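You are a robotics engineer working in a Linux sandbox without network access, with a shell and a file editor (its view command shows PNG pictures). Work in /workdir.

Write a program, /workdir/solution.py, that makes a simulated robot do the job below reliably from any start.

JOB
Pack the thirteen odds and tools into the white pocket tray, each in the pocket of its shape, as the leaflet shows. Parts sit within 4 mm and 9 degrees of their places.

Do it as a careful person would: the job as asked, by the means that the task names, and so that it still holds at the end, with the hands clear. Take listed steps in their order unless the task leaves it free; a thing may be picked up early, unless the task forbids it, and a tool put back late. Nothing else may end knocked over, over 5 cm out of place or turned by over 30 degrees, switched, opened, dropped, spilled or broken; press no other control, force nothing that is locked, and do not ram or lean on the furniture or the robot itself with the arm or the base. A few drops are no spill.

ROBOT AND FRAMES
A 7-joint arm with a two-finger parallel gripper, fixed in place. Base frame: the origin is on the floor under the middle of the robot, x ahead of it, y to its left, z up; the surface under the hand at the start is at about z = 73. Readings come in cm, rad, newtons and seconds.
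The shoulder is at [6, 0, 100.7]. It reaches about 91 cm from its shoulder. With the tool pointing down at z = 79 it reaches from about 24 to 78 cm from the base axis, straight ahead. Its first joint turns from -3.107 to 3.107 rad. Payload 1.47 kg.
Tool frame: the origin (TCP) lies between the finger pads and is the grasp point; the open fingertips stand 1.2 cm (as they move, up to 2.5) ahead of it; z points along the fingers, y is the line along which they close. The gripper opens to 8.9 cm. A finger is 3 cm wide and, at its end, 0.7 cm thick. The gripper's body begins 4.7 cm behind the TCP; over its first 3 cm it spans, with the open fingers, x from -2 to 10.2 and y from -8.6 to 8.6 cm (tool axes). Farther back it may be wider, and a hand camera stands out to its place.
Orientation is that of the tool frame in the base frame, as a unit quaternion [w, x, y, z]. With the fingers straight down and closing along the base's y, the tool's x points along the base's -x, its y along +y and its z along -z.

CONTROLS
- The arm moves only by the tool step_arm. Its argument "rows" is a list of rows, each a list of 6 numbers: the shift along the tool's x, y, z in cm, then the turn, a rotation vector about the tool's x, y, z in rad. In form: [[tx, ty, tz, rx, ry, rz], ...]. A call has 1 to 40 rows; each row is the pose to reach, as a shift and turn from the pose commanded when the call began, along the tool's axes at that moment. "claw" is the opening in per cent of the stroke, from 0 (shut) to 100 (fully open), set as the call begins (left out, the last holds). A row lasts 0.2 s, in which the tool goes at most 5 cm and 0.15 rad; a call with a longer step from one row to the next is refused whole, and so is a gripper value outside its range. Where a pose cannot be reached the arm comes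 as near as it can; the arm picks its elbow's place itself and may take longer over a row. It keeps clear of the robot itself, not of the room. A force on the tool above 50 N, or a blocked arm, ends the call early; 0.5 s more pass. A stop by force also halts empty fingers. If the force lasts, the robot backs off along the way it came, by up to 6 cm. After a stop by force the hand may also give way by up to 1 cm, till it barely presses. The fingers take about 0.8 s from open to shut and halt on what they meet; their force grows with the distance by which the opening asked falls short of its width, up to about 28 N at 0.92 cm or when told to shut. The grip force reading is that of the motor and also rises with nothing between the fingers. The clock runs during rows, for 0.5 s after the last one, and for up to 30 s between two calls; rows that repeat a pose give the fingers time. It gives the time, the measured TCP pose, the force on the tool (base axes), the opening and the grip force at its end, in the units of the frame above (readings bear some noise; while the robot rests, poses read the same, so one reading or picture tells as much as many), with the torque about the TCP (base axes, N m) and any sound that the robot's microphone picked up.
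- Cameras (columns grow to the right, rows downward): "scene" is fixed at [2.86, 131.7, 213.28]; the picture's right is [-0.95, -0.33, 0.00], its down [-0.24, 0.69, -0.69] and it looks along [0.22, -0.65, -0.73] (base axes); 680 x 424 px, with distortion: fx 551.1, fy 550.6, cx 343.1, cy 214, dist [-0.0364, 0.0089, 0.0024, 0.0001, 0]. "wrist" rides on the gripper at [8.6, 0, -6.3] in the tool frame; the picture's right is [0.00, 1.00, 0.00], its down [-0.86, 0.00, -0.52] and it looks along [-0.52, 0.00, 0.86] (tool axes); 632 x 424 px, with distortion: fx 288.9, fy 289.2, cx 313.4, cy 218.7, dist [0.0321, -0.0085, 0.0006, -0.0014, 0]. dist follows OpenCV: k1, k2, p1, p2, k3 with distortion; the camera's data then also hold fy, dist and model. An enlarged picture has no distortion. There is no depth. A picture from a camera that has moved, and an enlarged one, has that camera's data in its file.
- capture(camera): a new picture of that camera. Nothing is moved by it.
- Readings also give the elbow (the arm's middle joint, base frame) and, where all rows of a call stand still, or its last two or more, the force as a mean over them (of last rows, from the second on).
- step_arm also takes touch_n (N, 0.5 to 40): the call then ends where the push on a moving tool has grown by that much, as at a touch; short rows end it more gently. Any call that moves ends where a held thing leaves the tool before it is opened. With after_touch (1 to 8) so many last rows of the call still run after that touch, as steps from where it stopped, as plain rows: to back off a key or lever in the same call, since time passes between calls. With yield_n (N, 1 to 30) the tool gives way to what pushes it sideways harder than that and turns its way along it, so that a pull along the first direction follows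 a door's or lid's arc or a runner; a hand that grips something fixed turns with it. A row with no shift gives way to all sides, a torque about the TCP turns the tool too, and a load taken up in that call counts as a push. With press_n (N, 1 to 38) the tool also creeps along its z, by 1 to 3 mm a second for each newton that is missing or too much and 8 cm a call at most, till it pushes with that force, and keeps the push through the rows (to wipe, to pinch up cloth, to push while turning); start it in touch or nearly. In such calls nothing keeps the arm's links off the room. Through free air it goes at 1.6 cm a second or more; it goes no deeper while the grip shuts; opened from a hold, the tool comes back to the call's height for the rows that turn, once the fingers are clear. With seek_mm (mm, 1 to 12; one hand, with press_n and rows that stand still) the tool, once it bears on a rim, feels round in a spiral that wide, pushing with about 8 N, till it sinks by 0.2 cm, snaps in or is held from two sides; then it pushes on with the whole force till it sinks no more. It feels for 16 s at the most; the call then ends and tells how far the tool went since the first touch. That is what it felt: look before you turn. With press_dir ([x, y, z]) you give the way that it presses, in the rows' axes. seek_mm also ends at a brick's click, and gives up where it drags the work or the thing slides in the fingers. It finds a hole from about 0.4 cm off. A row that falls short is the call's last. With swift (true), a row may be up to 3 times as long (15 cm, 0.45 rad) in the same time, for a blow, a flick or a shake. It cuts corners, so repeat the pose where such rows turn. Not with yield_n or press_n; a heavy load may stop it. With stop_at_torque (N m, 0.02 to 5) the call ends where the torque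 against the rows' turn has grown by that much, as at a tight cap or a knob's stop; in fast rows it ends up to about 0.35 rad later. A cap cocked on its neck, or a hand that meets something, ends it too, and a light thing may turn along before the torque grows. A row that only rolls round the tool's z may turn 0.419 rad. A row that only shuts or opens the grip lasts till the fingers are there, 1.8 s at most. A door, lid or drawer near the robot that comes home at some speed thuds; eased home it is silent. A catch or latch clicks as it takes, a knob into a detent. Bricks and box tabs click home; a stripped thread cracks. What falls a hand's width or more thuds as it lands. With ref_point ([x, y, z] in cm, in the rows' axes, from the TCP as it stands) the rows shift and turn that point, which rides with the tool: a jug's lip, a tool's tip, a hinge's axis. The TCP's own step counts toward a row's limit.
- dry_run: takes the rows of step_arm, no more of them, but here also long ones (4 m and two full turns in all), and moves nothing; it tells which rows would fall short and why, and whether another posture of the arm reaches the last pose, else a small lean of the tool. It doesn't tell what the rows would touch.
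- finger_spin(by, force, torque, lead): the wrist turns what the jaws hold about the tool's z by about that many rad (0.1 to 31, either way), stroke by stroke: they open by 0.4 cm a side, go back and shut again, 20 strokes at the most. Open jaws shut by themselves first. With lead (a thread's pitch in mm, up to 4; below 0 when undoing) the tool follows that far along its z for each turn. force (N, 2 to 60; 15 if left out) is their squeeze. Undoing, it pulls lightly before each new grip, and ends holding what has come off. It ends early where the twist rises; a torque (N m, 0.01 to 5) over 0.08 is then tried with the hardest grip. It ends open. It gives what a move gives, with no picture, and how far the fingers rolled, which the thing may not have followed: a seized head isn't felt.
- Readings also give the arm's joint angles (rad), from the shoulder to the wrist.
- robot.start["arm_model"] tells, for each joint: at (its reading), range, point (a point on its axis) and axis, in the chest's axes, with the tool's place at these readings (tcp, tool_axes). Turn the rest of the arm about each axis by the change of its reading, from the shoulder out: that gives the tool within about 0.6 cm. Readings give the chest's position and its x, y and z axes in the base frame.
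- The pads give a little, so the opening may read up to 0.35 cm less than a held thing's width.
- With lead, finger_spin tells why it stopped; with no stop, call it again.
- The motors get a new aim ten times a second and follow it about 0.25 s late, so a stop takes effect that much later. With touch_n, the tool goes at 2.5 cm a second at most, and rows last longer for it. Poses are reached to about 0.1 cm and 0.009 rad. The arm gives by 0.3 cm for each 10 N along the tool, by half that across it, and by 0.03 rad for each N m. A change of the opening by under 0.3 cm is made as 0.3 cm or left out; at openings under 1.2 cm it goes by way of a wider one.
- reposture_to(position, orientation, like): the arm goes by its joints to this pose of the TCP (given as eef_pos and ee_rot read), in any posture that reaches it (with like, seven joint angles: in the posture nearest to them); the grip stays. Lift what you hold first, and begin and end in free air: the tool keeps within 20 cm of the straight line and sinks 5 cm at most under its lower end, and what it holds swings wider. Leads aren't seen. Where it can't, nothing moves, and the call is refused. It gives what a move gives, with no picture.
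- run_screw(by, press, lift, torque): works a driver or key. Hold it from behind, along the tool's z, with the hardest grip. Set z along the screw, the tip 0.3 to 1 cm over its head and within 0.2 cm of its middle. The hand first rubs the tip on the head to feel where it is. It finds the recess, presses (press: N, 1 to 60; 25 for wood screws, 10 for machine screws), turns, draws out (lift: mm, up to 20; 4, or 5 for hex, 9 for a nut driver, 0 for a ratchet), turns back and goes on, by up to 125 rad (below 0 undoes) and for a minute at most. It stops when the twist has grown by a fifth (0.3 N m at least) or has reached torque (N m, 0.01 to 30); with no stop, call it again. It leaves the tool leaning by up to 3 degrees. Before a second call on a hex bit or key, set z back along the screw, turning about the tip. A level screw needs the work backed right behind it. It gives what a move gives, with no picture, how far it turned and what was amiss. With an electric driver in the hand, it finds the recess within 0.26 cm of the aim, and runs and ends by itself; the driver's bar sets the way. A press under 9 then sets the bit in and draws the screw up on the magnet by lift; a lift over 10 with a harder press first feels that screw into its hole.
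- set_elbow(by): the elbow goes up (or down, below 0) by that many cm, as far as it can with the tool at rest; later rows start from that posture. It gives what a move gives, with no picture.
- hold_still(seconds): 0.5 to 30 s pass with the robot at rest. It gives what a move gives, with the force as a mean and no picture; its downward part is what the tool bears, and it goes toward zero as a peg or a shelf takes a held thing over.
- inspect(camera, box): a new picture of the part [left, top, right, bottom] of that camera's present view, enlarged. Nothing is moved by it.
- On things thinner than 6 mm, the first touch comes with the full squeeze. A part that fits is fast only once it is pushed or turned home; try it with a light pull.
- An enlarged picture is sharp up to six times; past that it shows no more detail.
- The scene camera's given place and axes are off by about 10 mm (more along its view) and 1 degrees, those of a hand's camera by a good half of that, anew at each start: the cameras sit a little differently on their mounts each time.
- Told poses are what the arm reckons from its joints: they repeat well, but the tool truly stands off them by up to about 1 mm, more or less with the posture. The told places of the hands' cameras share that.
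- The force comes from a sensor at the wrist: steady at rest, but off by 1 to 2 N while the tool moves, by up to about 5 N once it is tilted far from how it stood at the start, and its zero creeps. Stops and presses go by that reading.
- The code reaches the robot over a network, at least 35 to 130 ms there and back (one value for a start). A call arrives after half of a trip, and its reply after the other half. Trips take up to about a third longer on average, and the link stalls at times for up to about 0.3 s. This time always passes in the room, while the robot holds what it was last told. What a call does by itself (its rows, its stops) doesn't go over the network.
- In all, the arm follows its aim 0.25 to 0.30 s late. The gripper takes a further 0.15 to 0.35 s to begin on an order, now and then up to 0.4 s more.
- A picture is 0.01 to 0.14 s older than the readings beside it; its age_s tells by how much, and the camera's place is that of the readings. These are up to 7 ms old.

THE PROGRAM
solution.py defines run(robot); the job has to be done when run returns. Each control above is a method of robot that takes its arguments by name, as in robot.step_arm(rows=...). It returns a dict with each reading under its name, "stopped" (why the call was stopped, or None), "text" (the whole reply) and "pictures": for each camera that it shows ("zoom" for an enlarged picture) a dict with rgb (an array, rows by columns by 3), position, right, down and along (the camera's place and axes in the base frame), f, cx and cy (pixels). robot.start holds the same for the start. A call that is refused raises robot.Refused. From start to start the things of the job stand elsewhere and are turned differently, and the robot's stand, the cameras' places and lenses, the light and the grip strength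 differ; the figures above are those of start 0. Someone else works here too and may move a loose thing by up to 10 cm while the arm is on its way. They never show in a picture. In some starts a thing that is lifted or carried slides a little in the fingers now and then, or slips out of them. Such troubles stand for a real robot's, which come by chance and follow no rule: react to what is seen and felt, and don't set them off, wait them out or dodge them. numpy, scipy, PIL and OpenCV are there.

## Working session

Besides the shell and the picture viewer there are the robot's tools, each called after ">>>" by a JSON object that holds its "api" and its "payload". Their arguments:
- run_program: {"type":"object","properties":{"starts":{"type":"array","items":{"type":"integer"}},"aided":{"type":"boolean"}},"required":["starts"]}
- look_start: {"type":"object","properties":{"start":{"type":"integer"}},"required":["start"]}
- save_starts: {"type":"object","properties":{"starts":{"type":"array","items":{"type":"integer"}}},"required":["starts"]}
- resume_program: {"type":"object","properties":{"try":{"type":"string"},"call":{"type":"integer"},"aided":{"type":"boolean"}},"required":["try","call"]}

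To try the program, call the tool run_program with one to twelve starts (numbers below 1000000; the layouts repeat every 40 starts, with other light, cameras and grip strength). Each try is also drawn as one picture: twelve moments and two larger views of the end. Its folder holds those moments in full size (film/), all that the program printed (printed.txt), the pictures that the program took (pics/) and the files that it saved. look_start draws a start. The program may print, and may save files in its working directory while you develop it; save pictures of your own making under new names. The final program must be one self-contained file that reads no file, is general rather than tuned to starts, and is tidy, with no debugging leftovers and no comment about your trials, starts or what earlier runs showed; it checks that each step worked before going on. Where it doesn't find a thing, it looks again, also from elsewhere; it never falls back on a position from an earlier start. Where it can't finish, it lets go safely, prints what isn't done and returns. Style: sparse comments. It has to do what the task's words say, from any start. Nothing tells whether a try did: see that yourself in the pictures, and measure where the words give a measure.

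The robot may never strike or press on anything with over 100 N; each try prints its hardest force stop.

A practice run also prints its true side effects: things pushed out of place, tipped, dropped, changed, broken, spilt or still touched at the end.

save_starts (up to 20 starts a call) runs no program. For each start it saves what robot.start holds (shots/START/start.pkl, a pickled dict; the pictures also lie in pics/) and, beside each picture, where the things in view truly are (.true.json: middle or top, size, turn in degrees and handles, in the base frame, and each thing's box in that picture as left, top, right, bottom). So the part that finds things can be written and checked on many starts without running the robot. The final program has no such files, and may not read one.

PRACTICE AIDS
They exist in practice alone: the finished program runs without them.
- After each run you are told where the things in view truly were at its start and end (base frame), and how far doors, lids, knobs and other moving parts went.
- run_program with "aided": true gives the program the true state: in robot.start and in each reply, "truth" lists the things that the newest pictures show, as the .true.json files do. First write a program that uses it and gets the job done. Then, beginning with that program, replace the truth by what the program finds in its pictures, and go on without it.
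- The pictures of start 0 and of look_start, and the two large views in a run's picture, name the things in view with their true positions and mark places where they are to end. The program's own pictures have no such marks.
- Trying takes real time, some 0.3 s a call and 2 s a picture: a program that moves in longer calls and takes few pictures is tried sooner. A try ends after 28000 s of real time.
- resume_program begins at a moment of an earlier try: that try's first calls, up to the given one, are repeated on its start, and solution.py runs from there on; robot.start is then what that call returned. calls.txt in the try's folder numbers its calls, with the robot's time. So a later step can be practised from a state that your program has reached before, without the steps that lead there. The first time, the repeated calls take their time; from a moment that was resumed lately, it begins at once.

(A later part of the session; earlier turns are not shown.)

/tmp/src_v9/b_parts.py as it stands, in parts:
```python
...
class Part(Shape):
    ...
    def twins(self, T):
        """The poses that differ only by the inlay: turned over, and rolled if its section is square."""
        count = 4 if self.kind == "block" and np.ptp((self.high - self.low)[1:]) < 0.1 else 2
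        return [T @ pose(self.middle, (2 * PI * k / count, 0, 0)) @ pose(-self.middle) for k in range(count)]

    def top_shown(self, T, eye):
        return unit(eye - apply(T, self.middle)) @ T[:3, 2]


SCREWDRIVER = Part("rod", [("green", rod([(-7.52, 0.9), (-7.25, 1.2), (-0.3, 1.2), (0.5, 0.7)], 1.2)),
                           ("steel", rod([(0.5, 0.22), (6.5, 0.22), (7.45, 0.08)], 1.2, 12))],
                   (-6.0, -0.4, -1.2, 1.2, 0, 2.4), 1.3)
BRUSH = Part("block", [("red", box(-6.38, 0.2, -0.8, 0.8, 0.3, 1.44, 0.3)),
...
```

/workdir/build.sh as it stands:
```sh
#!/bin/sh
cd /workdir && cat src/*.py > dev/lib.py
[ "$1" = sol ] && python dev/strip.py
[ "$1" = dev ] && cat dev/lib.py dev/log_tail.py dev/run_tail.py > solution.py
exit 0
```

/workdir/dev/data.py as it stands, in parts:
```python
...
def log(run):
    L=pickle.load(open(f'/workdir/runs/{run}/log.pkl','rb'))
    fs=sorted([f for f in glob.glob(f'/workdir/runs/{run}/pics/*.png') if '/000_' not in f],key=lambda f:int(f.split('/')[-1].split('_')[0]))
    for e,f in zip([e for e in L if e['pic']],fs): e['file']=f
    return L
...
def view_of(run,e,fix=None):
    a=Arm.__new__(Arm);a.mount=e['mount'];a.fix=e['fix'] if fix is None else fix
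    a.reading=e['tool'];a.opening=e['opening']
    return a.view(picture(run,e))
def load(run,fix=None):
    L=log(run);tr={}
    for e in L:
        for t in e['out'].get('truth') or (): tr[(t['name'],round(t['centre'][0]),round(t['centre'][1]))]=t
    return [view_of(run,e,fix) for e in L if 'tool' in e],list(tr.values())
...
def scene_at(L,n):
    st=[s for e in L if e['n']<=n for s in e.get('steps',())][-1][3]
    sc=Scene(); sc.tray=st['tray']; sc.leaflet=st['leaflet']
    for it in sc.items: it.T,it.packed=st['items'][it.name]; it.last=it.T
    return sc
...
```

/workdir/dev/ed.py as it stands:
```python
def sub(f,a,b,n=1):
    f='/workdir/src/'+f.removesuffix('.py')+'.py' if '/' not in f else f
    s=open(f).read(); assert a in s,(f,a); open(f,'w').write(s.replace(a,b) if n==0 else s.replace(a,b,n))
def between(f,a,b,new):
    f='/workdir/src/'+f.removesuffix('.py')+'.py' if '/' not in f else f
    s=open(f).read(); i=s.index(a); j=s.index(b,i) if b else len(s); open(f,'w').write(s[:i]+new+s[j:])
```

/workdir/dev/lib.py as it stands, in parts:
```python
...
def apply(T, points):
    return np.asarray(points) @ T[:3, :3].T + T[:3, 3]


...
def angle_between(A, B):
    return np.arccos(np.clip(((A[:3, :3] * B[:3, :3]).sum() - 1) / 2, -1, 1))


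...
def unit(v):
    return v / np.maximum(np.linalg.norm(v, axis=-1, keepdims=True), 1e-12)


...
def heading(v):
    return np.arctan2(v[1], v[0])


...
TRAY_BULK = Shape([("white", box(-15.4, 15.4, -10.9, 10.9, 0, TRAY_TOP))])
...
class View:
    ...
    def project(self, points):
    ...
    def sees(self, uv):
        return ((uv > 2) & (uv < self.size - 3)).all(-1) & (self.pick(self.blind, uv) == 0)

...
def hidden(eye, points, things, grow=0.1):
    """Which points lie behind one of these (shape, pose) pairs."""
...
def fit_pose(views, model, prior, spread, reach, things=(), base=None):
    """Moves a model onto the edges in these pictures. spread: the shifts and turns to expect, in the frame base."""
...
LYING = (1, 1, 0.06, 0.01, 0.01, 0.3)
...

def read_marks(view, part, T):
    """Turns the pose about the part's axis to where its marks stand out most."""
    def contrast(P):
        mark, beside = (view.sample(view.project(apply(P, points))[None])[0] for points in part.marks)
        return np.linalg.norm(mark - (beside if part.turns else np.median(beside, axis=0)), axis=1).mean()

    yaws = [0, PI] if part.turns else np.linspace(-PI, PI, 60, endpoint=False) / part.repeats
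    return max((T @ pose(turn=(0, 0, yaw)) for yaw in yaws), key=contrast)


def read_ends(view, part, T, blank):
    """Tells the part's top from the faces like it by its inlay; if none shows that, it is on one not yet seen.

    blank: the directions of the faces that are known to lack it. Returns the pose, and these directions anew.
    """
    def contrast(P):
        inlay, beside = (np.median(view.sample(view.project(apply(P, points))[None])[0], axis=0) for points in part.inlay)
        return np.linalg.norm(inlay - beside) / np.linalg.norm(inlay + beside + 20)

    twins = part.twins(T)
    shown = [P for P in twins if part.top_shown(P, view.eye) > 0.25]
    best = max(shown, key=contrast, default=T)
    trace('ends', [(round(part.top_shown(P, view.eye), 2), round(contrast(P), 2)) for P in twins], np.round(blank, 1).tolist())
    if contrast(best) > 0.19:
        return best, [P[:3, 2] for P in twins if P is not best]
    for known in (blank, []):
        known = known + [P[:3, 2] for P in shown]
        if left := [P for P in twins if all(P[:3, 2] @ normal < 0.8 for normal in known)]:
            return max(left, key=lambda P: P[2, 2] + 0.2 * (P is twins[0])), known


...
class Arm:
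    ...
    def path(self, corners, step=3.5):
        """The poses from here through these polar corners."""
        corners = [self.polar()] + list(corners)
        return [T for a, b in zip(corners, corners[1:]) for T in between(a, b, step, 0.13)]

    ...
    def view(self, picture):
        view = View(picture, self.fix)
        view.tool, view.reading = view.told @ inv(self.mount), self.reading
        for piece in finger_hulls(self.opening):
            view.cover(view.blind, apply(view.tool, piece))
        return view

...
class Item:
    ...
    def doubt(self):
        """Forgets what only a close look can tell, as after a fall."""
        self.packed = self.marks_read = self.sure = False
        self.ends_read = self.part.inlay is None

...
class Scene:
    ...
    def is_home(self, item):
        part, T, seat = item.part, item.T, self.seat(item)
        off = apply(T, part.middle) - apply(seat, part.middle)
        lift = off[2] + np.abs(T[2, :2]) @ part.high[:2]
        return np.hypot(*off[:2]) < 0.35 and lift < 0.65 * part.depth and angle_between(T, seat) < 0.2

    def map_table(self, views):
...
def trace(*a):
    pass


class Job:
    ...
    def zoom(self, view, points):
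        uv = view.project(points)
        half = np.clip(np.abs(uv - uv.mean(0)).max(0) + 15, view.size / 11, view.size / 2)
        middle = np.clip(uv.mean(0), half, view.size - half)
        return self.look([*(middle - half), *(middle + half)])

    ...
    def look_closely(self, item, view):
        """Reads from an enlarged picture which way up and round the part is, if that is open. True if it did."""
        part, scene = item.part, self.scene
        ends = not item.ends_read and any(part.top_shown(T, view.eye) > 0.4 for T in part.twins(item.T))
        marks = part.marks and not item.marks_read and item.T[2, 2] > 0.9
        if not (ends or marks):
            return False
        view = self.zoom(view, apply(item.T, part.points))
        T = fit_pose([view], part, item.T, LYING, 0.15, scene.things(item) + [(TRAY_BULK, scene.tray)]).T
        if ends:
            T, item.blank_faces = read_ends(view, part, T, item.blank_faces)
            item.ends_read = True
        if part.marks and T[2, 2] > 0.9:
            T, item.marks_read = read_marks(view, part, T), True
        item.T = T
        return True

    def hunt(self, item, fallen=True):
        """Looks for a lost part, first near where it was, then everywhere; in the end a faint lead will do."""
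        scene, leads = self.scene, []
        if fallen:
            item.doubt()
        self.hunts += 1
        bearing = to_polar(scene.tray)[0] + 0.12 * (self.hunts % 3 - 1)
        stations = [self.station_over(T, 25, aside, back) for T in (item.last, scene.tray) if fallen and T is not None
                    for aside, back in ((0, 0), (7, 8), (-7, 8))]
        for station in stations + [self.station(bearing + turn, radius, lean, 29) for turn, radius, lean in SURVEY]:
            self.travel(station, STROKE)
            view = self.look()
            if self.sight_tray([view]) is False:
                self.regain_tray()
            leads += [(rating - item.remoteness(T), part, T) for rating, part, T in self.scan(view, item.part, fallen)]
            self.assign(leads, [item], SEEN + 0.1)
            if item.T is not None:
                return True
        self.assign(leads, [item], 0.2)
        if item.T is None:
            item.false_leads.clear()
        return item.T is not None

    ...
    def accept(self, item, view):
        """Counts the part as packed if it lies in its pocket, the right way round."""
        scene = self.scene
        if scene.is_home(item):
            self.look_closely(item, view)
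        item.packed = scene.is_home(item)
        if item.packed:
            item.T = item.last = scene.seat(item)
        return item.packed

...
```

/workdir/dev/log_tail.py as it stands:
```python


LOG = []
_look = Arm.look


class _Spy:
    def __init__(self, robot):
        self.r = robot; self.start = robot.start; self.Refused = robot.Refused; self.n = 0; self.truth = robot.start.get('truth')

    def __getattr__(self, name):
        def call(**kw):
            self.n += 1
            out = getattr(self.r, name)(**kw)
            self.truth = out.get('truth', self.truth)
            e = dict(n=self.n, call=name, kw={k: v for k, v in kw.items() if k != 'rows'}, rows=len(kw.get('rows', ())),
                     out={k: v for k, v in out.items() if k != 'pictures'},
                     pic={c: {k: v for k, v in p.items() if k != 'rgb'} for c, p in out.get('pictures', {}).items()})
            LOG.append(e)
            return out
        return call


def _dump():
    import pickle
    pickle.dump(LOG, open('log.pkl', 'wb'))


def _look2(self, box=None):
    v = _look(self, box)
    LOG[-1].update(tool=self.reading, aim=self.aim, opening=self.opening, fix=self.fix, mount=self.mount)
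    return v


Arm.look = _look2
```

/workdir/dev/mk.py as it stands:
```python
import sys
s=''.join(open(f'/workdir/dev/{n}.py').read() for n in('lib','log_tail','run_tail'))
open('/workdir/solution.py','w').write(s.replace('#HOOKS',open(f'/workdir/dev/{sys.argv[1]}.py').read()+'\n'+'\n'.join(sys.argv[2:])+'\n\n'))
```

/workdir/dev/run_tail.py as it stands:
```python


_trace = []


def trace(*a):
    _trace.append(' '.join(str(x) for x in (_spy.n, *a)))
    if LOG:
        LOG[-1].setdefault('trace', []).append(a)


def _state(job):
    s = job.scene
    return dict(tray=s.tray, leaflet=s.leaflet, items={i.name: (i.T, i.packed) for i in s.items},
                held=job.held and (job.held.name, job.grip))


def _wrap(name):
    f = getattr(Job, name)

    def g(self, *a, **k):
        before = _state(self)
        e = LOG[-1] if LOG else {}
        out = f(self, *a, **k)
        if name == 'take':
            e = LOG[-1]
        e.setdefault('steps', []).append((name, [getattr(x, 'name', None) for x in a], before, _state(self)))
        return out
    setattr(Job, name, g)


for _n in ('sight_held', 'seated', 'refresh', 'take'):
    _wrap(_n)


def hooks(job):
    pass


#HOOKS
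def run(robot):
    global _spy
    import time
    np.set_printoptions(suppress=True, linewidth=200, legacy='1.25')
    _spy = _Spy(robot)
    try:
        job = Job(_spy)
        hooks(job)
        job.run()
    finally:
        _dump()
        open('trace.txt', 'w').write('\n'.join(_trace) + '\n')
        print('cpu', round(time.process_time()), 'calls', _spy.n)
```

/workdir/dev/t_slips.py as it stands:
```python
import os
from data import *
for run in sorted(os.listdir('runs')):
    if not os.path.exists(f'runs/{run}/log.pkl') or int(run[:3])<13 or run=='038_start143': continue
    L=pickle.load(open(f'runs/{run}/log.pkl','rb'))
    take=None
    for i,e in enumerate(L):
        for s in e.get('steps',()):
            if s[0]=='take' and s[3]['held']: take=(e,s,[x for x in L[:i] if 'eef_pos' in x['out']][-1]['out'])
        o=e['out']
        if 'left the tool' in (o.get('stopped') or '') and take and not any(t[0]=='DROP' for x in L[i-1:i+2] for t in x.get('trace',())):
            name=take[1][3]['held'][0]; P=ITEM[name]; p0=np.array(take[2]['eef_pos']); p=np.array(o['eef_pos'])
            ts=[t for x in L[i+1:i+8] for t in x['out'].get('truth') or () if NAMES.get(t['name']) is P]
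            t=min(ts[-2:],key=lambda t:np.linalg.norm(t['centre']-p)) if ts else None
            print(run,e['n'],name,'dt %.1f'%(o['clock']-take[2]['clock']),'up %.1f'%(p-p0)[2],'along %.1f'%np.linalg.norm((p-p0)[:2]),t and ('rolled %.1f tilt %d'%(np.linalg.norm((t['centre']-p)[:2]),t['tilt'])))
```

View /tmp/a.png

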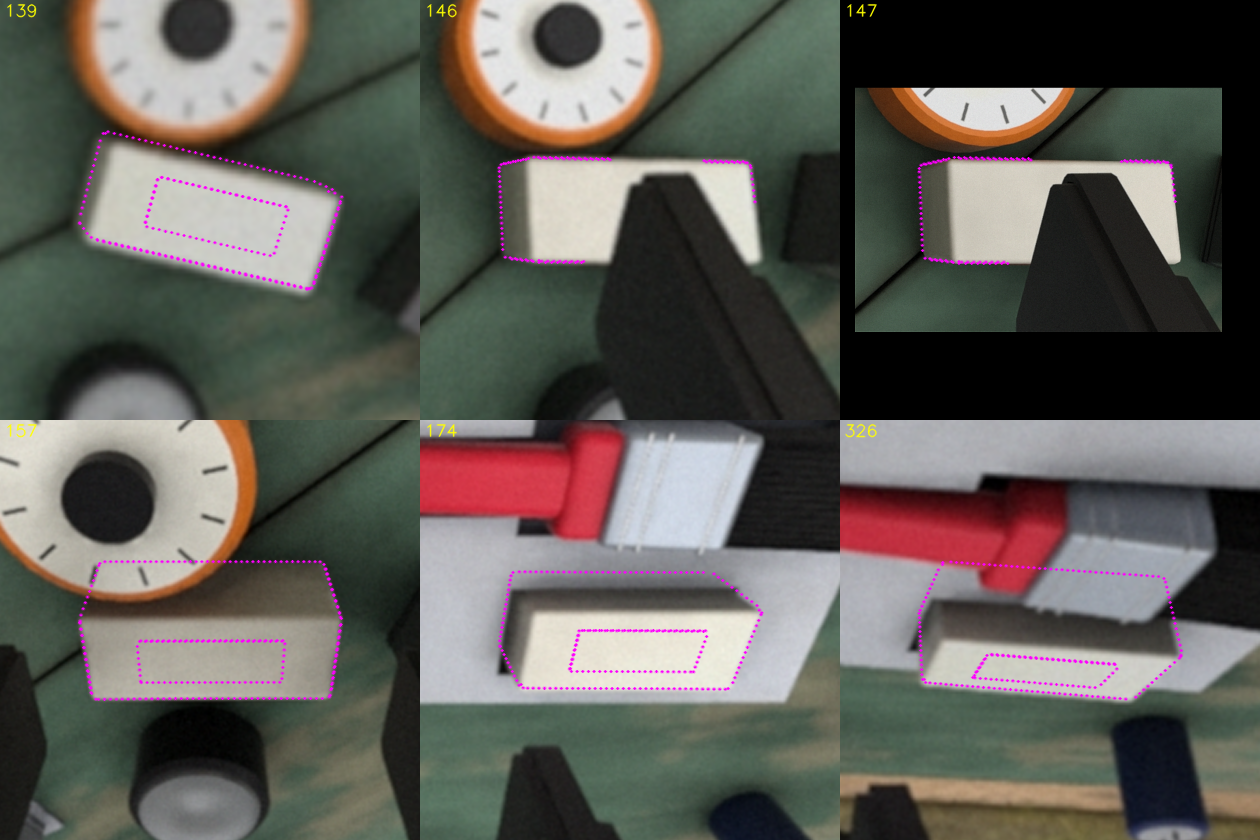

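```bash
cd /workdir; python - <<'E'
import sys; sys.path.insert(0,'dev')
from ed import *
between('b_parts','\n    def top_shown','\n\nSCREWDRIVER =','')
sub('c_zfind','def read_marks(','''def top_shown(view, part, T, things):
    """How squarely the part's top faces the camera; 0 if a finger or one of the things is in the way."""
    points = apply(T, np.vstack(part.inlay or part.marks))
    clear = view.sees(view.project(points)) & ~hidden(view.eye, points, things)
    return unit(view.eye - apply(T, part.middle)) @ T[:3, 2] * (clear.mean() > 0.9)


def read_marks(''')
sub('c_zfind','def read_ends(view, part, T, blank):','def read_ends(view, part, T, blank, things):')
sub('c_zfind','if part.top_shown(P, view.eye) > 0.25]','if top_shown(view, part, P, things) > 0.25]')
sub('c_zfind','round(part.top_shown(P, view.eye), 2)','round(top_shown(view, part, P, things), 2)')
between('f_job','        part, scene = item.part, self.scene\n        ends =','    def hunt','''        def marks_show(T):
            return part.marks and T[2, 2] > 0.9 and top_shown(view, part, T, things) > 0

        part, things = item.part, self.scene.things(item) + [(TRAY_BULK, self.scene.tray)]
        ends = not item.ends_read and any(top_shown(view, part, T, things) > 0.4 for T in part.twins(item.T))
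        if not (ends or not item.marks_read and marks_show(item.T)):
            return False
        close = self.zoom(view, apply(item.T, part.points))
        item.T = fit_pose([close], part, item.T, LYING, 0.15, things).T
        if ends:
            item.T, item.blank_faces = read_ends(close, part, item.T, item.blank_faces, things)
            item.ends_read = True
        if marks_show(item.T):
            item.T, item.marks_read = read_marks(close, part, item.T), True
        return True

''')
E
./build.sh; sed -n 50,60p src/b_parts.py; cat > dev/t_shown.py <<'E'
from data import *
import os,collections
C=collections.Counter()
for run in sorted(os.listdir('runs')):
    if not os.path.exists(f'runs/{run}/log.pkl') or int(run[:3])<38 or run in('038_start143',): continue
    L=log(run)
    for i,e in enumerate(L):
        if e['call']!='inspect': continue
        p=[x for x in L[:i] if x['call']=='capture'][-1]
        try: sc=scene_at(L,e['n'])
        except Exception: continue
        v=view_of(run,p);z=view_of(run,e)
        its=[it for it in sc.items if it.T is not None and (it.part.marks or it.part.inlay)]
        it=min(its,key=lambda it:np.linalg.norm(z.project(apply(it.T,it.part.middle))-z.size/2))
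        th=sc.things(it)+[(TRAY_BULK,sc.tray)]
        Ts=it.part.twins(it.T) if it.part.inlay else [it.T]
        a=max(unit(v.eye-apply(T,it.part.middle))@T[:3,2] for T in Ts);b=max(top_shown(v,it.part,T,th) for T in Ts);c=max(top_shown(z,it.part,T,th) for T in Ts)
        C[it.name,abs(a-b)<.01,abs(a-c)<.02]+=1
        if abs(a-b)>.01 or abs(a-c)>.02: print(run,e['n'],it.name,round(a,2),round(b,2),round(c,2))
print(C)
E
python dev/t_shown.py
```

```text
        sides = ((PI / 2, 0, 0), (-PI / 2, 0, 0), (0, PI / 2, 0), (0, -PI / 2, 0), (PI, 0, 0))
        return {0: sides[::4], 1: sides[:2] * (self.kind == "block"), 2: sides}[self.turns]

    def leanings(self):
        """The ways that it can lean on something."""
        return tuple(tuple(np.divide(turn, 2)) for turn in self.tumbles() if turn[0] != PI)

    def twins(self, T):
        """The poses that differ only by the inlay: turned over, and rolled if its section is square."""
        count = 4 if self.kind == "block" and np.ptp((self.high - self.low)[1:]) < 0.1 else 2
        return [T @ pose(self.middle, (2 * PI * k / count, 0, 0)) @ pose(-self.middle) for k in range(count)]
038_start130 213 buzzer 0.92 -0.0 -0.0
038_start150 619 buzzer 0.48 0.0 0.0
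038_start150 956 first capacitor 0.65 0.0 0.0
038_start150 1247 fuse holder 0.51 0.0 0.0
038_start150 1474 fuse holder 0.91 -0.0 -0.0
038_start150 1944 fuse holder 0.85 0.0 0.0
038_start150 1973 fuse holder 0.92 0.25 0.25
038_start150 2129 fuse holder 0.54 0.0 0.0
039_start143 254 charger 0.85 0.0 0.0
041_start100 278 charger 0.6 0.0 0.0
041_start102 378 charger 0.47 0.0 0.0
041_start103 298 buzzer 0.5 0.0 0.0
041_start72 509 fuse holder 0.46 -0.0 -0.0
042_start72 147 fuse holder 0.89 -0.0 -0.0
042_start72 327 fuse holder 0.77 0.53 0.53
Counter({('fuse holder', np.True_, np.True_): 83, ('charger', np.True_, np.True_): 53, ('second capacitor', np.True_, np.True_): 45, ('first capacitor', np.True_, np.True_): 36, ('battery', np.True_, np.True_): 32, ('buzzer', np.True_, np.True_): 28, ('timer', np.True_, np.True_): 26, ('fuse holder', np.False_, np.False_): 8, ('buzzer', np.False_, np.False_): 3, ('charger', np.False_, np.False_): 3, ('first capacitor', np.False_, np.False_): 1})
```

```bash
cd /workdir; python - <<'E'
import sys; sys.path.insert(0,'dev')
from ed import *
sub('f_job',"        item.packed = scene.is_home(item)\n","        item.packed = scene.is_home(item) and item.ends_read and (item.marks_read or not item.part.marks)\n")
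E
./build.sh; grep -n "marks_read\|ends_read" src/*.py; python dev/mk.py x_drop "SEED, ONLY, EARLY = 11, ('screwdriver','timer','transformer','bottle','battery','first capacitor'), 0.3"
```

```text
src/e_plan.py:91:        self.packed = self.marks_read = self.sure = False
src/e_plan.py:92:        self.ends_read = True
src/e_plan.py:100:            self.marks_read = False
src/e_plan.py:120:        self.packed = self.marks_read = self.sure = False
src/e_plan.py:121:        self.ends_read = self.part.inlay is None
src/e_plan.py:135:        count = self.part.repeats if self.marks_read else self.part.turns or 24
src/f_job.py:290:        ends = not item.ends_read and any(top_shown(view, part, T, things) > 0.4 for T in part.twins(item.T))
src/f_job.py:291:        if not (ends or not item.marks_read and marks_show(item.T)):
src/f_job.py:297:            item.ends_read = True
src/f_job.py:299:            item.T, item.marks_read = read_marks(close, part, item.T), True
src/f_job.py:535:        item.packed = scene.is_home(item) and item.ends_read and (item.marks_read or not item.part.marks)
```

>>> {"api": "run_program", "payload": {"starts": [44,65,74,102,115,121], "aided": true}}

```text
start 44: the program ran to its end; ended at 951 s after 634 calls; force stops 0; side effects: none; picture: runs/043_start44/film.png
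truly, at the start (base frame, cm): white pocket tray middle [52.6, 34.4, 74.1], turned -44.0 degrees; green screwdriver middle [31.9, 63.1, 74.2], turned -136.0 degrees; short red brush middle [67.5, 17.2, 73.9], turned -130.0 degrees; blue marker middle [34.0, 51.0, 74.0], turned 140.0 degrees; porcelain fuse holder middle [41.0, 20.4, 74.2], turned -5.0 degrees; orange timer middle [78.2, 17.7, 74.5], turned -17.0 degrees; round black buzzer middle [58.0, 11.2, 74.0], turned -52.0 degrees; white phone charger middle [18.1, 41.2, 74.4], turned 49.0 degrees; yellow transformer middle [67.0, 2.1, 74.8], turned -120.0 degrees; dark red scent bottle middle [60.4, 51.6, 76.4], turned -4.0 degrees; teal block battery middle [51.1, 59.1, 75.4], turned -74.0 degrees; tall blue capacitor middle [22.0, 36.1, 75.1], turned 155.0 degrees; tall blue capacitor middle [52.9, 8.2, 75.1], turned -29.0 degrees; round silver motor middle [26.5, 43.2, 75.6], turned 117.0 degrees
truly, at the end (base frame, cm): white pocket tray middle [52.6, 34.4, 74.1], turned -44.0 degrees; green screwdriver middle [42.8, 32.5, 75.2], turned -43.0 degrees; short red brush middle [54.9, 26.7, 75.3], turned -44.0 degrees; blue marker middle [44.6, 36.8, 75.3], turned -44.0 degrees; porcelain fuse holder middle [53.9, 22.0, 75.2], turned 136.0 degrees; orange timer middle [45.6, 42.7, 75.6], turned -15.0 degrees; round black buzzer middle [51.0, 37.7, 75.2], turned -46.0 degrees; white phone charger middle [56.3, 32.5, 75.4], turned -44.0 degrees; yellow transformer middle [61.7, 27.6, 75.7], turned 136.0 degrees; dark red scent bottle middle [49.7, 47.3, 77.0], turned -44.0 degrees; teal block battery middle [53.9, 43.3, 76.0], turned 46.0 degrees; tall blue capacitor middle [61.5, 36.1, 75.7], turned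 135.0 degrees; tall blue capacitor middle [57.8, 39.8, 75.7], turned -36.0 degrees; round silver motor middle [65.9, 32.0, 76.2], turned 118.0 degrees; leaflet middle [79.6, 54.0, 86.3], turned -48.0 degrees
cpu 147 calls 634

start 65: the program ran to its end; ended at 879 s after 671 calls; force stops 0; side effects: none; picture: runs/043_start65/film.png
truly, at the start (base frame, cm): white pocket tray middle [51.8, 22.5, 74.1], turned -40.0 degrees; green screwdriver middle [33.5, 43.9, 74.2], turned 47.0 degrees; short red brush middle [64.9, -12.4, 73.9], turned 113.0 degrees; blue marker middle [43.7, 51.6, 74.0], turned -50.0 degrees; porcelain fuse holder middle [64.4, 1.2, 74.2], turned 162.0 degrees; orange timer middle [75.0, 10.4, 74.5], turned 21.0 degrees; round black buzzer middle [83.1, 20.0, 74.0], turned -152.0 degrees; white phone charger middle [21.2, 33.6, 74.4], turned -82.0 degrees; yellow transformer middle [38.9, 10.0, 74.8], turned 16.0 degrees; dark red scent bottle middle [11.0, 36.5, 76.4], turned 132.0 degrees; teal block battery middle [30.8, 20.6, 75.4], turned -156.0 degrees; tall blue capacitor middle [55.3, 40.6, 75.1], turned -123.0 degrees; tall blue capacitor middle [73.9, -1.1, 75.1], turned 102.0 degrees; round silver motor middle [29.3, 32.0, 75.6], turned -36.0 degrees; leaflet middle [72.0, 45.8, 86.3], turned -40.0 degrees
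truly, at the end (base frame, cm): white pocket tray middle [51.8, 22.5, 74.1], turned -40.0 degrees; green screwdriver middle [42.1, 20.0, 75.2], turned -40.0 degrees; short red brush middle [54.7, 14.9, 75.3], turned -40.0 degrees; blue marker middle [43.5, 24.3, 75.3], turned -40.0 degrees; porcelain fuse holder middle [53.9, 10.2, 75.2], turned 139.0 degrees; orange timer middle [44.3, 30.4, 75.6], turned 70.0 degrees; round black buzzer middle [49.9, 25.6, 75.2], turned -148.0 degrees; white phone charger middle [55.7, 20.8, 75.4], turned -40.0 degrees; yellow transformer middle [61.2, 16.2, 75.7], turned 140.0 degrees; dark red scent bottle middle [48.2, 35.2, 77.0], turned 140.0 degrees; teal block battery middle [52.6, 31.4, 76.0], turned 50.0 degrees; tall blue capacitor middle [56.7, 28.2, 75.7], turned -39.0 degrees; tall blue capacitor middle [60.5, 24.9, 75.7], turned 140.0 degrees; round silver motor middle [65.1, 21.0, 76.2], turned -30.0 degrees; leaflet middle [72.0, 45.8, 86.3], turned -40.0 degrees
cpu 107 calls 671

start 74: the program ran to its end; ended at 1045 s after 741 calls; force stops 0; side effects: none; picture: runs/043_start74/film.png
truly, at the start (base frame, cm): white pocket tray middle [46.9, -7.8, 74.1], turned -99.0 degrees; green screwdriver middle [53.9, 19.7, 74.2], turned 165.0 degrees; short red brush middle [35.6, -44.5, 73.9], turned -5.0 degrees; blue marker middle [64.6, 0.5, 74.0], turned 96.0 degrees; porcelain fuse holder middle [38.2, -35.5, 74.2], turned -98.0 degrees; orange timer middle [51.6, -37.9, 74.5], turned 154.0 degrees; round black buzzer middle [72.1, -31.9, 74.0], turned 163.0 degrees; white phone charger middle [27.2, -1.0, 74.4], turned -89.0 degrees; yellow transformer middle [63.0, -36.7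, 74.8], turned -57.0 degrees; dark red scent bottle middle [34.0, 24.0, 76.4], turned 47.0 degrees; teal block battery middle [30.3, -6.9, 75.4], turned 101.0 degrees; tall blue capacitor middle [40.3, 26.0, 75.1], turned -155.0 degrees; tall blue capacitor middle [27.1, -18.2, 75.1], turned -6.0 degrees; round silver motor middle [42.4, 15.0, 75.6], turned 79.0 degrees; stub aerial middle [36.5, 37.0, 76.5], turned -90.0 degrees; radio front shell middle [52.5, 42.0, 75.2], turned -90.0 degrees
truly, at the end (base frame, cm): white pocket tray middle [46.9, -7.8, 74.1], turned -99.0 degrees; green screwdriver middle [39.6, -0.6, 75.1], turned -100.0 degrees; short red brush middle [41.8, -14.0, 75.3], turned -99.0 degrees; blue marker middle [44.1, 0.2, 75.3], turned -100.0 degrees; porcelain fuse holder middle [37.3, -15.9, 75.2], turned -99.0 degrees; orange timer middle [49.8, 2.8, 75.6], turned 170.0 degrees; round black buzzer middle [48.7, -4.5, 75.2], turned 154.0 degrees; white phone charger middle [47.4, -11.9, 75.4], turned -99.0 degrees; yellow transformer middle [46.4, -19.1, 75.7], turned 82.0 degrees; dark red scent bottle middle [56.0, 1.9, 77.0], turned 81.0 degrees; teal block battery middle [55.0, -3.7, 76.0], turned -9.0 degrees; tall blue capacitor middle [54.3, -9.0, 75.7], turned -100.0 degrees; tall blue capacitor middle [53.5, -13.9, 75.7], turned 82.0 degrees; round silver motor middle [52.5, -20.0, 76.2], turned 87.0 degrees; leaflet middle [79.5, -5.9, 86.3], turned -86.0 degrees; stub aerial middle [36.5, 37.0, 76.5], turned -90.0 degrees
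cpu 112 calls 741

start 102: the program ran to its end; ended at 789 s after 590 calls; force stops 0; side effects: none; picture: runs/043_start102/film.png
truly, at the start (base frame, cm): white pocket tray middle [44.7, -10.5, 74.1], turned -90.0 degrees; green screwdriver middle [54.2, 25.3, 74.2], turned -178.0 degrees; short red brush middle [38.7, -47.0, 73.9], turned -3.0 degrees; blue marker middle [47.9, 12.7, 74.0], turned -157.0 degrees; porcelain fuse holder middle [45.2, -38.3, 74.2], turned 92.0 degrees; orange timer middle [32.5, -38.0, 74.5], turned -133.0 degrees; round black buzzer middle [58.0, -35.1, 74.0], turned -2.0 degrees; white phone charger middle [33.8, 15.6, 74.4], turned -67.0 degrees; yellow transformer middle [59.2, -46.2, 74.8], turned -36.0 degrees; dark red scent bottle middle [60.7, 3.1, 76.4], turned 145.0 degrees; teal block battery middle [47.0, 20.2, 75.4], turned 177.0 degrees; tall blue capacitor middle [61.3, -12.2, 75.1], turned -79.0 degrees; tall blue capacitor middle [27.5, -27.0, 75.1], turned 8.0 degrees; round silver motor middle [27.6, -8.7, 75.6], turned 34.0 degrees; peg tin middle [52.5, -64.0, 75.0], turned -90.0 degrees
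truly, at the end (base frame, cm): white pocket tray middle [44.8, -10.5, 74.1], turned -90.0 degrees; green screwdriver middle [36.7, -4.6, 75.1], turned -90.0 degrees; short red brush middle [40.8, -17.4, 75.3], turned -90.0 degrees; blue marker middle [40.8, -3.1, 75.3], turned -90.0 degrees; porcelain fuse holder middle [36.5, -20.1, 75.2], turned 90.0 degrees; orange timer middle [46.1, 0.3, 75.6], turned -121.0 degrees; round black buzzer middle [46.1, -7.0, 75.2], turned -3.0 degrees; white phone charger middle [46.0, -14.5, 75.4], turned -90.0 degrees; yellow transformer middle [46.0, -21.8, 75.7], turned -90.0 degrees; dark red scent bottle middle [52.3, 0.4, 77.0], turned 89.0 degrees; teal block battery middle [52.3, -5.3, 76.0], turned -1.0 degrees; tall blue capacitor middle [52.3, -10.6, 75.7], turned -92.0 degrees; tall blue capacitor middle [52.2, -15.7, 75.7], turned 89.0 degrees; round silver motor middle [52.2, -21.8, 76.2], turned 33.0 degrees; leaflet middle [81.0, -8.7, 86.3], turned -88.0 degrees
cpu 84 calls 590

start 115: the program ran to its end; ended at 1037 s after 712 calls; force stops 0; side effects: none; picture: runs/043_start115/film.png
truly, at the start (base frame, cm): white pocket tray middle [55.9, 7.3, 74.1], turned -83.0 degrees; green screwdriver middle [43.5, 45.1, 74.2], turned -111.0 degrees; short red brush middle [49.6, -20.4, 73.9], turned 105.0 degrees; blue marker middle [52.8, 42.4, 74.0], turned 114.0 degrees; porcelain fuse holder middle [37.6, 4.4, 74.2], turned 71.0 degrees; orange timer middle [40.1, -20.5, 74.5], turned 43.0 degrees; round black buzzer middle [60.6, -16.2, 74.0], turned -175.0 degrees; white phone charger middle [38.0, 13.8, 74.4], turned 122.0 degrees; yellow transformer middle [42.2, -28.1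, 74.8], turned -19.0 degrees; dark red scent bottle middle [56.6, 32.1, 76.4], turned 86.0 degrees; teal block battery middle [40.4, 32.6, 75.4], turned -23.0 degrees; tall blue capacitor middle [72.2, 11.0, 75.1], turned -106.0 degrees; tall blue capacitor middle [65.9, -21.7, 75.1], turned 156.0 degrees; round silver motor middle [61.0, 42.8, 75.6], turned -159.0 degrees
truly, at the end (base frame, cm): white pocket tray middle [55.9, 7.3, 74.1], turned -83.0 degrees; green screwdriver middle [46.9, 12.2, 75.1], turned -83.0 degrees; short red brush middle [52.8, 0.0, 75.3], turned -82.0 degrees; blue marker middle [50.9, 14.2, 75.3], turned -82.0 degrees; porcelain fuse holder middle [49.0, -3.3, 75.2], turned 98.0 degrees; orange timer middle [55.6, 18.1, 75.6], turned 158.0 degrees; round black buzzer middle [56.7, 11.0, 75.2], turned -168.0 degrees; white phone charger middle [57.7, 3.5, 75.4], turned -82.0 degrees; yellow transformer middle [58.5, -3.7, 75.7], turned -83.0 degrees; dark red scent bottle middle [61.8, 19.2, 77.0], turned 97.0 degrees; teal block battery middle [62.5, 13.5, 76.0], turned 8.0 degrees; tall blue capacitor middle [63.2, 8.3, 75.7], turned -86.0 degrees; tall blue capacitor middle [64.0, 3.2, 75.7], turned 96.0 degrees; round silver motor middle [64.6, -2.8, 76.2], turned -151.0 degrees; leaflet middle [88.6, -0.2, 86.3], turned -95.0 degrees
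cpu 171 calls 712

start 121: the program ran to its end; ended at 789 s after 555 calls; force stops 0; side effects: none; picture: runs/043_start121/film.png
truly, at the start (base frame, cm): white pocket tray middle [58.4, -20.0, 74.1], turned -178.0 degrees; green screwdriver middle [61.3, 17.4, 74.2], turned 15.0 degrees; short red brush middle [48.8, -54.5, 73.9], turned 86.0 degrees; blue marker middle [67.9, 3.3, 74.0], turned -47.0 degrees; porcelain fuse holder middle [43.8, -44.0, 74.2], turned -172.0 degrees; orange timer middle [63.5, -37.9, 74.5], turned 146.0 degrees; round black buzzer middle [76.5, -44.6, 74.0], turned -165.0 degrees; white phone charger middle [47.8, 14.6, 74.4], turned 78.0 degrees; yellow transformer middle [49.1, -38.3, 74.8], turned 94.0 degrees; dark red scent bottle middle [50.1, 24.5, 76.4], turned 161.0 degrees; teal block battery middle [51.5, 7.3, 75.4], turned 127.0 degrees; tall blue capacitor middle [46.5, 0.2, 75.1], turned -146.0 degrees; tall blue capacitor middle [51.2, -44.3, 75.1], turned 35.0 degrees; round silver motor middle [53.1, 1.4, 75.6], turned 47.0 degrees; stub aerial middle [51.5, 32.0, 76.5], turned -90.0 degrees
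truly, at the end (base frame, cm): white pocket tray middle [58.4, -19.9, 74.1], turned -178.0 degrees; green screwdriver middle [64.0, -11.5, 75.1], turned -178.0 degrees; short red brush middle [51.4, -16.3, 75.3], turned -178.0 degrees; blue marker middle [65.8, -15.6, 75.3], turned -178.0 degrees; porcelain fuse holder middle [48.6, -12.1, 75.2], turned -178.0 degrees; orange timer middle [69.3, -20.6, 75.6], turned 122.0 degrees; round black buzzer middle [62.0, -20.9, 75.2], turned -179.0 degrees; white phone charger middle [54.6, -21.2, 75.4], turned -178.0 degrees; yellow transformer middle [47.3, -21.5, 75.7], turned -178.0 degrees; dark red scent bottle middle [69.8, -26.8, 77.0], turned -177.0 degrees; teal block battery middle [64.0, -27.1, 76.0], turned -88.0 degrees; tall blue capacitor middle [58.8, -27.4, 75.7], turned -176.0 degrees; tall blue capacitor middle [53.6, -27.6, 75.7], turned 1.0 degrees; round silver motor middle [47.6, -27.8, 76.2], turned 50.0 degrees; leaflet middle [90.0, -12.9, 86.3], turned -100.0 degrees
cpu 86 calls 555
```

```bash
cd /workdir; python dev/judge.py 043; grep -h -E "BROKE|no move|drag|no room" runs/043*/trace.txt | cut -c1-150; python dev/t_slips.py | tail -12
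```

```text
043_start44 ['marker 0.2cm 0deg tilt 41'] order ok {'slipped': 6, 'slid': 2, 'lowered': 19, 'reposture': 1, 'short': 1} cpu 147 calls 634
043_start65 ['timer 0.1cm 10deg tilt 0'] order ok {'slipped': 6, 'slid': 2, 'lowered': 18, 'reposture': 2} cpu 107 calls 671
043_start74 ['marker 0.1cm 1deg tilt 30'] order ok {'slipped': 6, 'slid': 2, 'lowered': 20, 'tray lost': 3, 'reposture': 1, 'down False': 1} cpu 112 calls 741
043_start102 ALL IN (0.14) order ok {'slipped': 6, 'slid': 3, 'lowered': 17, 'askew': 1, 'reposture': 1} cpu 84 calls 590
043_start115 ['screwdriver 0.1cm 0deg tilt 180'] order ok {'slipped': 6, 'slid': 2, 'lowered': 18} cpu 171 calls 712
043_start121 ['marker 0.1cm 0deg tilt 6'] order ok {'slipped': 6, 'slid': 2, 'lowered': 15, 'reposture': 1} cpu 86 calls 555
83 drag screwdriver [ 1.7  1.3 -0. ]
98 drag screwdriver [ 1.7  1.3 -0. ]
82 drag screwdriver [ 1.5  1.5 -0. ]
97 drag screwdriver [ 1.4  1.5 -0. ]
84 drag screwdriver [-1.3 -1.6  0. ]
45 no move screwdriver [38.4 12.4 72.4] [0.24 0.   0.97]
51 no move screwdriver [39.  12.1 73.3] [0.01 0.   1.  ]
53 drag screwdriver [ 3.2 -1.3  0. ]
033_start118 216 transformer dt 1.6 up 6.2 along 1.7 rolled 1.9 tilt 0
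038_start134 249 charger dt 1.5 up 6.0 along 0.1 rolled 4.8 tilt 0
038_start150 111 marker dt 2.4 up 6.0 along 12.7 rolled 13.8 tilt 79
039_start150 283 fuse holder dt 1.8 up 4.2 along 0.1 rolled 1.9 tilt 0
040_start150 279 transformer dt 1.7 up 4.2 along 2.2 rolled 3.3 tilt 90
040_start150 297 transformer dt 4.1 up 4.3 along 21.2 rolled 5.0 tilt 90
040_start64 351 charger dt 2.1 up 8.5 along 6.0 rolled 7.1 tilt 90
041_start107 161 timer dt 1.8 up 6.0 along 3.9 rolled 4.3 tilt 0
041_start107 539 bottle dt 1.8 up 6.1 along 4.5 rolled 950.8 tilt 168
041_start72 60 screwdriver dt 31.3 up -0.0 along 62.0 rolled 43.8 tilt 0
042_start118 144 fuse holder dt 2.2 up 6.2 along 1.3 rolled 3.8 tilt 0
043_start44 219 timer dt 3.9 up 4.1 along 8.8 rolled 0.9 tilt 0
```

```bash
cd /workdir/dev; sed -n '/move timer/,/move buzzer/p' ../runs/043_start65/trace.txt | cut -c1-150; cat > t_yaw.py <<'E'
from data import *
run,name=sys.argv[1:3]
L=pickle.load(open(f'/workdir/runs/{run}/log.pkl','rb'));last=None
for e in L:
    ts=[(t['centre'],t['yaw'],t['tilt']) for t in e['out'].get('truth') or () if name in t['name']]
    if ts and ts!=last: print(e['n'],e['call'],ts);last=ts
E
python t_yaw.py 043_start65 timer; python t_yaw.py 043_start44 capacitor | tail -22
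```

```text
190 move timer True 3.4 (0, 0) [ 0.15 69.66 76.53 -0.   -0.01  0.9 ] [ 0.67 48.87 77.61 -0.    0.    0.46]
193 sight timer (0.83, 0.88, 1.0, array([ 0.02, -0.03,  0.02]))
195 move timer True 3.5 (0, 0) [ 0.15 69.7  76.54  0.    0.    1.  ] [ 0.67 48.83 77.61 -0.    0.    0.46]
198 sight timer (0.83, 0.88, 1.0, array([-0.03,  0.  ,  0.01]))
200 sight timer (0.81, 0.88, 1.0, array([ 0.02, -0.01, -0.04]))
202 down True [ 0.01 -0.01 -0.01]
203 gripped 5.2 5.2
204 in hand 0.84 244 [0.   0.   0.02] [0.005 0.    0.   ]
206 DROP timer [64.  21.  78.6]
206 slipped timer
212 found timer 0.76 [69.2 16.6 75.8] [-0.4  0.3  0.8]
213 move timer True 4.1 (0, 0) [ 0.24 66.13 77.89  0.   -0.   -0.93] [ 0.67 48.83 78.04 -0.27 -0.5  -0.5 ]
219 sight timer (0.86, 0.9, 1.0, array([ 0.  , -0.08, -0.22]))
222 sight timer (0.93, 0.97, 1.0, array([ 0.03,  0.  , -0.01]))
224 down True [0.03 0.01 0.04]
225 gripped 5.13 5.2
226 in hand 0.93 212 [-0.01 -0.   -0.02] [-0.001 -0.     0.   ]
229 held 0.93
229 line up 0.09 0.94
231 held 0.93
231 line up 0.09 0.93
233 lowered 0.15 True to seat -0.1 [0.02 0.02]
239 seated timer 0.88 [0.03 0.03 0.05]
242 repostured [ 0.52 -0.26 -0.01  2.   -0.    1.41 -0.  ] 
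244 move timer True 2.7 (0, 0) [ 0.67 48.91 77.74  0.   -0.   -0.06] [ 0.67 48.85 77.69 -0.   -0.   -0.06]
250 sight timer (0.82, 0.92, 1.0, array([ 0.02, -0.  , -0.  ]))
253 move buzzer True 5.0 (0, 0) [ 0.26 79.64 76.91  0.   -0.5   0.01] [ 0.53 50.85 78.14 -0.09 -0.49 -0.19]
1 step_arm [([75.0, 10.4, 74.5], 21.0, 0)]
203 step_arm [([75.0, 10.3, 74.6], 21.0, 0)]
205 step_arm [([70.8, 15.0, 78.7], 20.0, 0)]
206 step_arm [([69.3, 16.5, 75.6], 24.0, 33)]
225 step_arm [([69.3, 16.6, 75.6], 24.0, 33)]
228 step_arm [([44.2, 30.3, 78.7], 70.0, 0)]
230 step_arm [([44.3, 30.3, 77.2], 70.0, 0)]
232 step_arm [([44.3, 30.4, 77.1], 70.0, 0)]
233 step_arm [([44.3, 30.4, 75.7], 70.0, 0)]
234 step_arm [([44.3, 30.4, 75.6], 70.0, 0)]
1 step_arm [([22.0, 36.1, 75.1], 155.0, 0), ([52.9, 8.2, 75.1], -29.0, 0)]
549 step_arm [([22.0, 36.1, 75.1], 155.0, 0), ([53.0, 8.1, 75.1], -29.0, 0)]
552 step_arm [([22.0, 36.1, 75.1], 155.0, 0), ([58.6, 13.9, 76.3], -29.0, 0)]
553 step_arm [([22.0, 36.1, 75.1], 155.0, 0), ([58.7, 36.9, 81.1], -42.0, 1)]
554 step_arm [([22.0, 36.1, 75.1], 155.0, 0), ([57.8, 39.8, 75.7], -36.0, 0)]
578 step_arm [([31.1, 36.1, 76.3], 155.0, 0), ([57.8, 39.8, 75.7], -36.0, 0)]
579 dry_run [([31.1, 36.2, 76.4], 155.0, 0), ([57.8, 39.8, 75.7], -36.0, 0)]
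580 step_arm [([61.7, 36.4, 79.5], 136.0, 0), ([57.8, 39.8, 75.7], -36.0, 0)]
582 step_arm [([61.6, 36.2, 77.9], 136.0, 0), ([57.8, 39.8, 75.7], -36.0, 0)]
584 step_arm [([61.6, 36.3, 77.7], 136.0, 0), ([57.8, 39.8, 75.7], -36.0, 0)]
585 step_arm [([61.6, 36.3, 77.2], 136.0, 0), ([57.8, 39.8, 75.7], -36.0, 0)]
586 step_arm [([61.5, 36.2, 77.8], 136.0, 0), ([57.8, 39.8, 75.7], -36.0, 0)]
588 step_arm [([61.6, 36.3, 77.8], 136.0, 0), ([57.8, 39.8, 75.7], -36.0, 0)]
589 step_arm [([61.6, 36.2, 77.1], 136.0, 0), ([57.8, 39.8, 75.7], -36.0, 0)]
590 step_arm [([61.6, 36.3, 77.9], 136.0, 0), ([57.8, 39.8, 75.7], -36.0, 0)]
592 step_arm [([61.8, 36.3, 77.8], 136.0, 0), ([57.8, 39.8, 75.7], -36.0, 0)]
593 step_arm [([61.8, 36.4, 77.3], 136.0, 0), ([57.8, 39.8, 75.7], -36.0, 0)]
594 step_arm [([61.5, 36.2, 77.8], 136.0, 0), ([57.8, 39.8, 75.7], -36.0, 0)]
597 step_arm [([61.5, 36.2, 75.7], 136.0, 0), ([57.8, 39.8, 75.7], -36.0, 0)]
598 step_arm [([61.5, 36.1, 75.7], 135.0, 0), ([57.8, 39.8, 75.7], -36.0, 0)]
```

```bash
cd /workdir; python - <<'E'
import sys; sys.path.insert(0,'dev')
from ed import *
sub('e_plan',"angle_between(T, seat) < 0.2\n","angle_between(T, seat) < 0.15\n")
sub('f_job',"""            item.doubt()
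        item.blank_faces =""","""            item.doubt()
        item.marks_read &= item.part.kind != "drum"  # a round part may have turned between the pads
        item.blank_faces =""")
sub('f_job',"""item.marks_read = read_marks(close, part, item.T), True
""","""item.marks_read = read_marks(close, part, item.T), True
            trace('marks', item.name, round(np.degrees(heading(item.T[:3, 0])), 1), item.T[:2, 3].round(1))
""")
E
./build.sh dev
```

```text
(no output)
```

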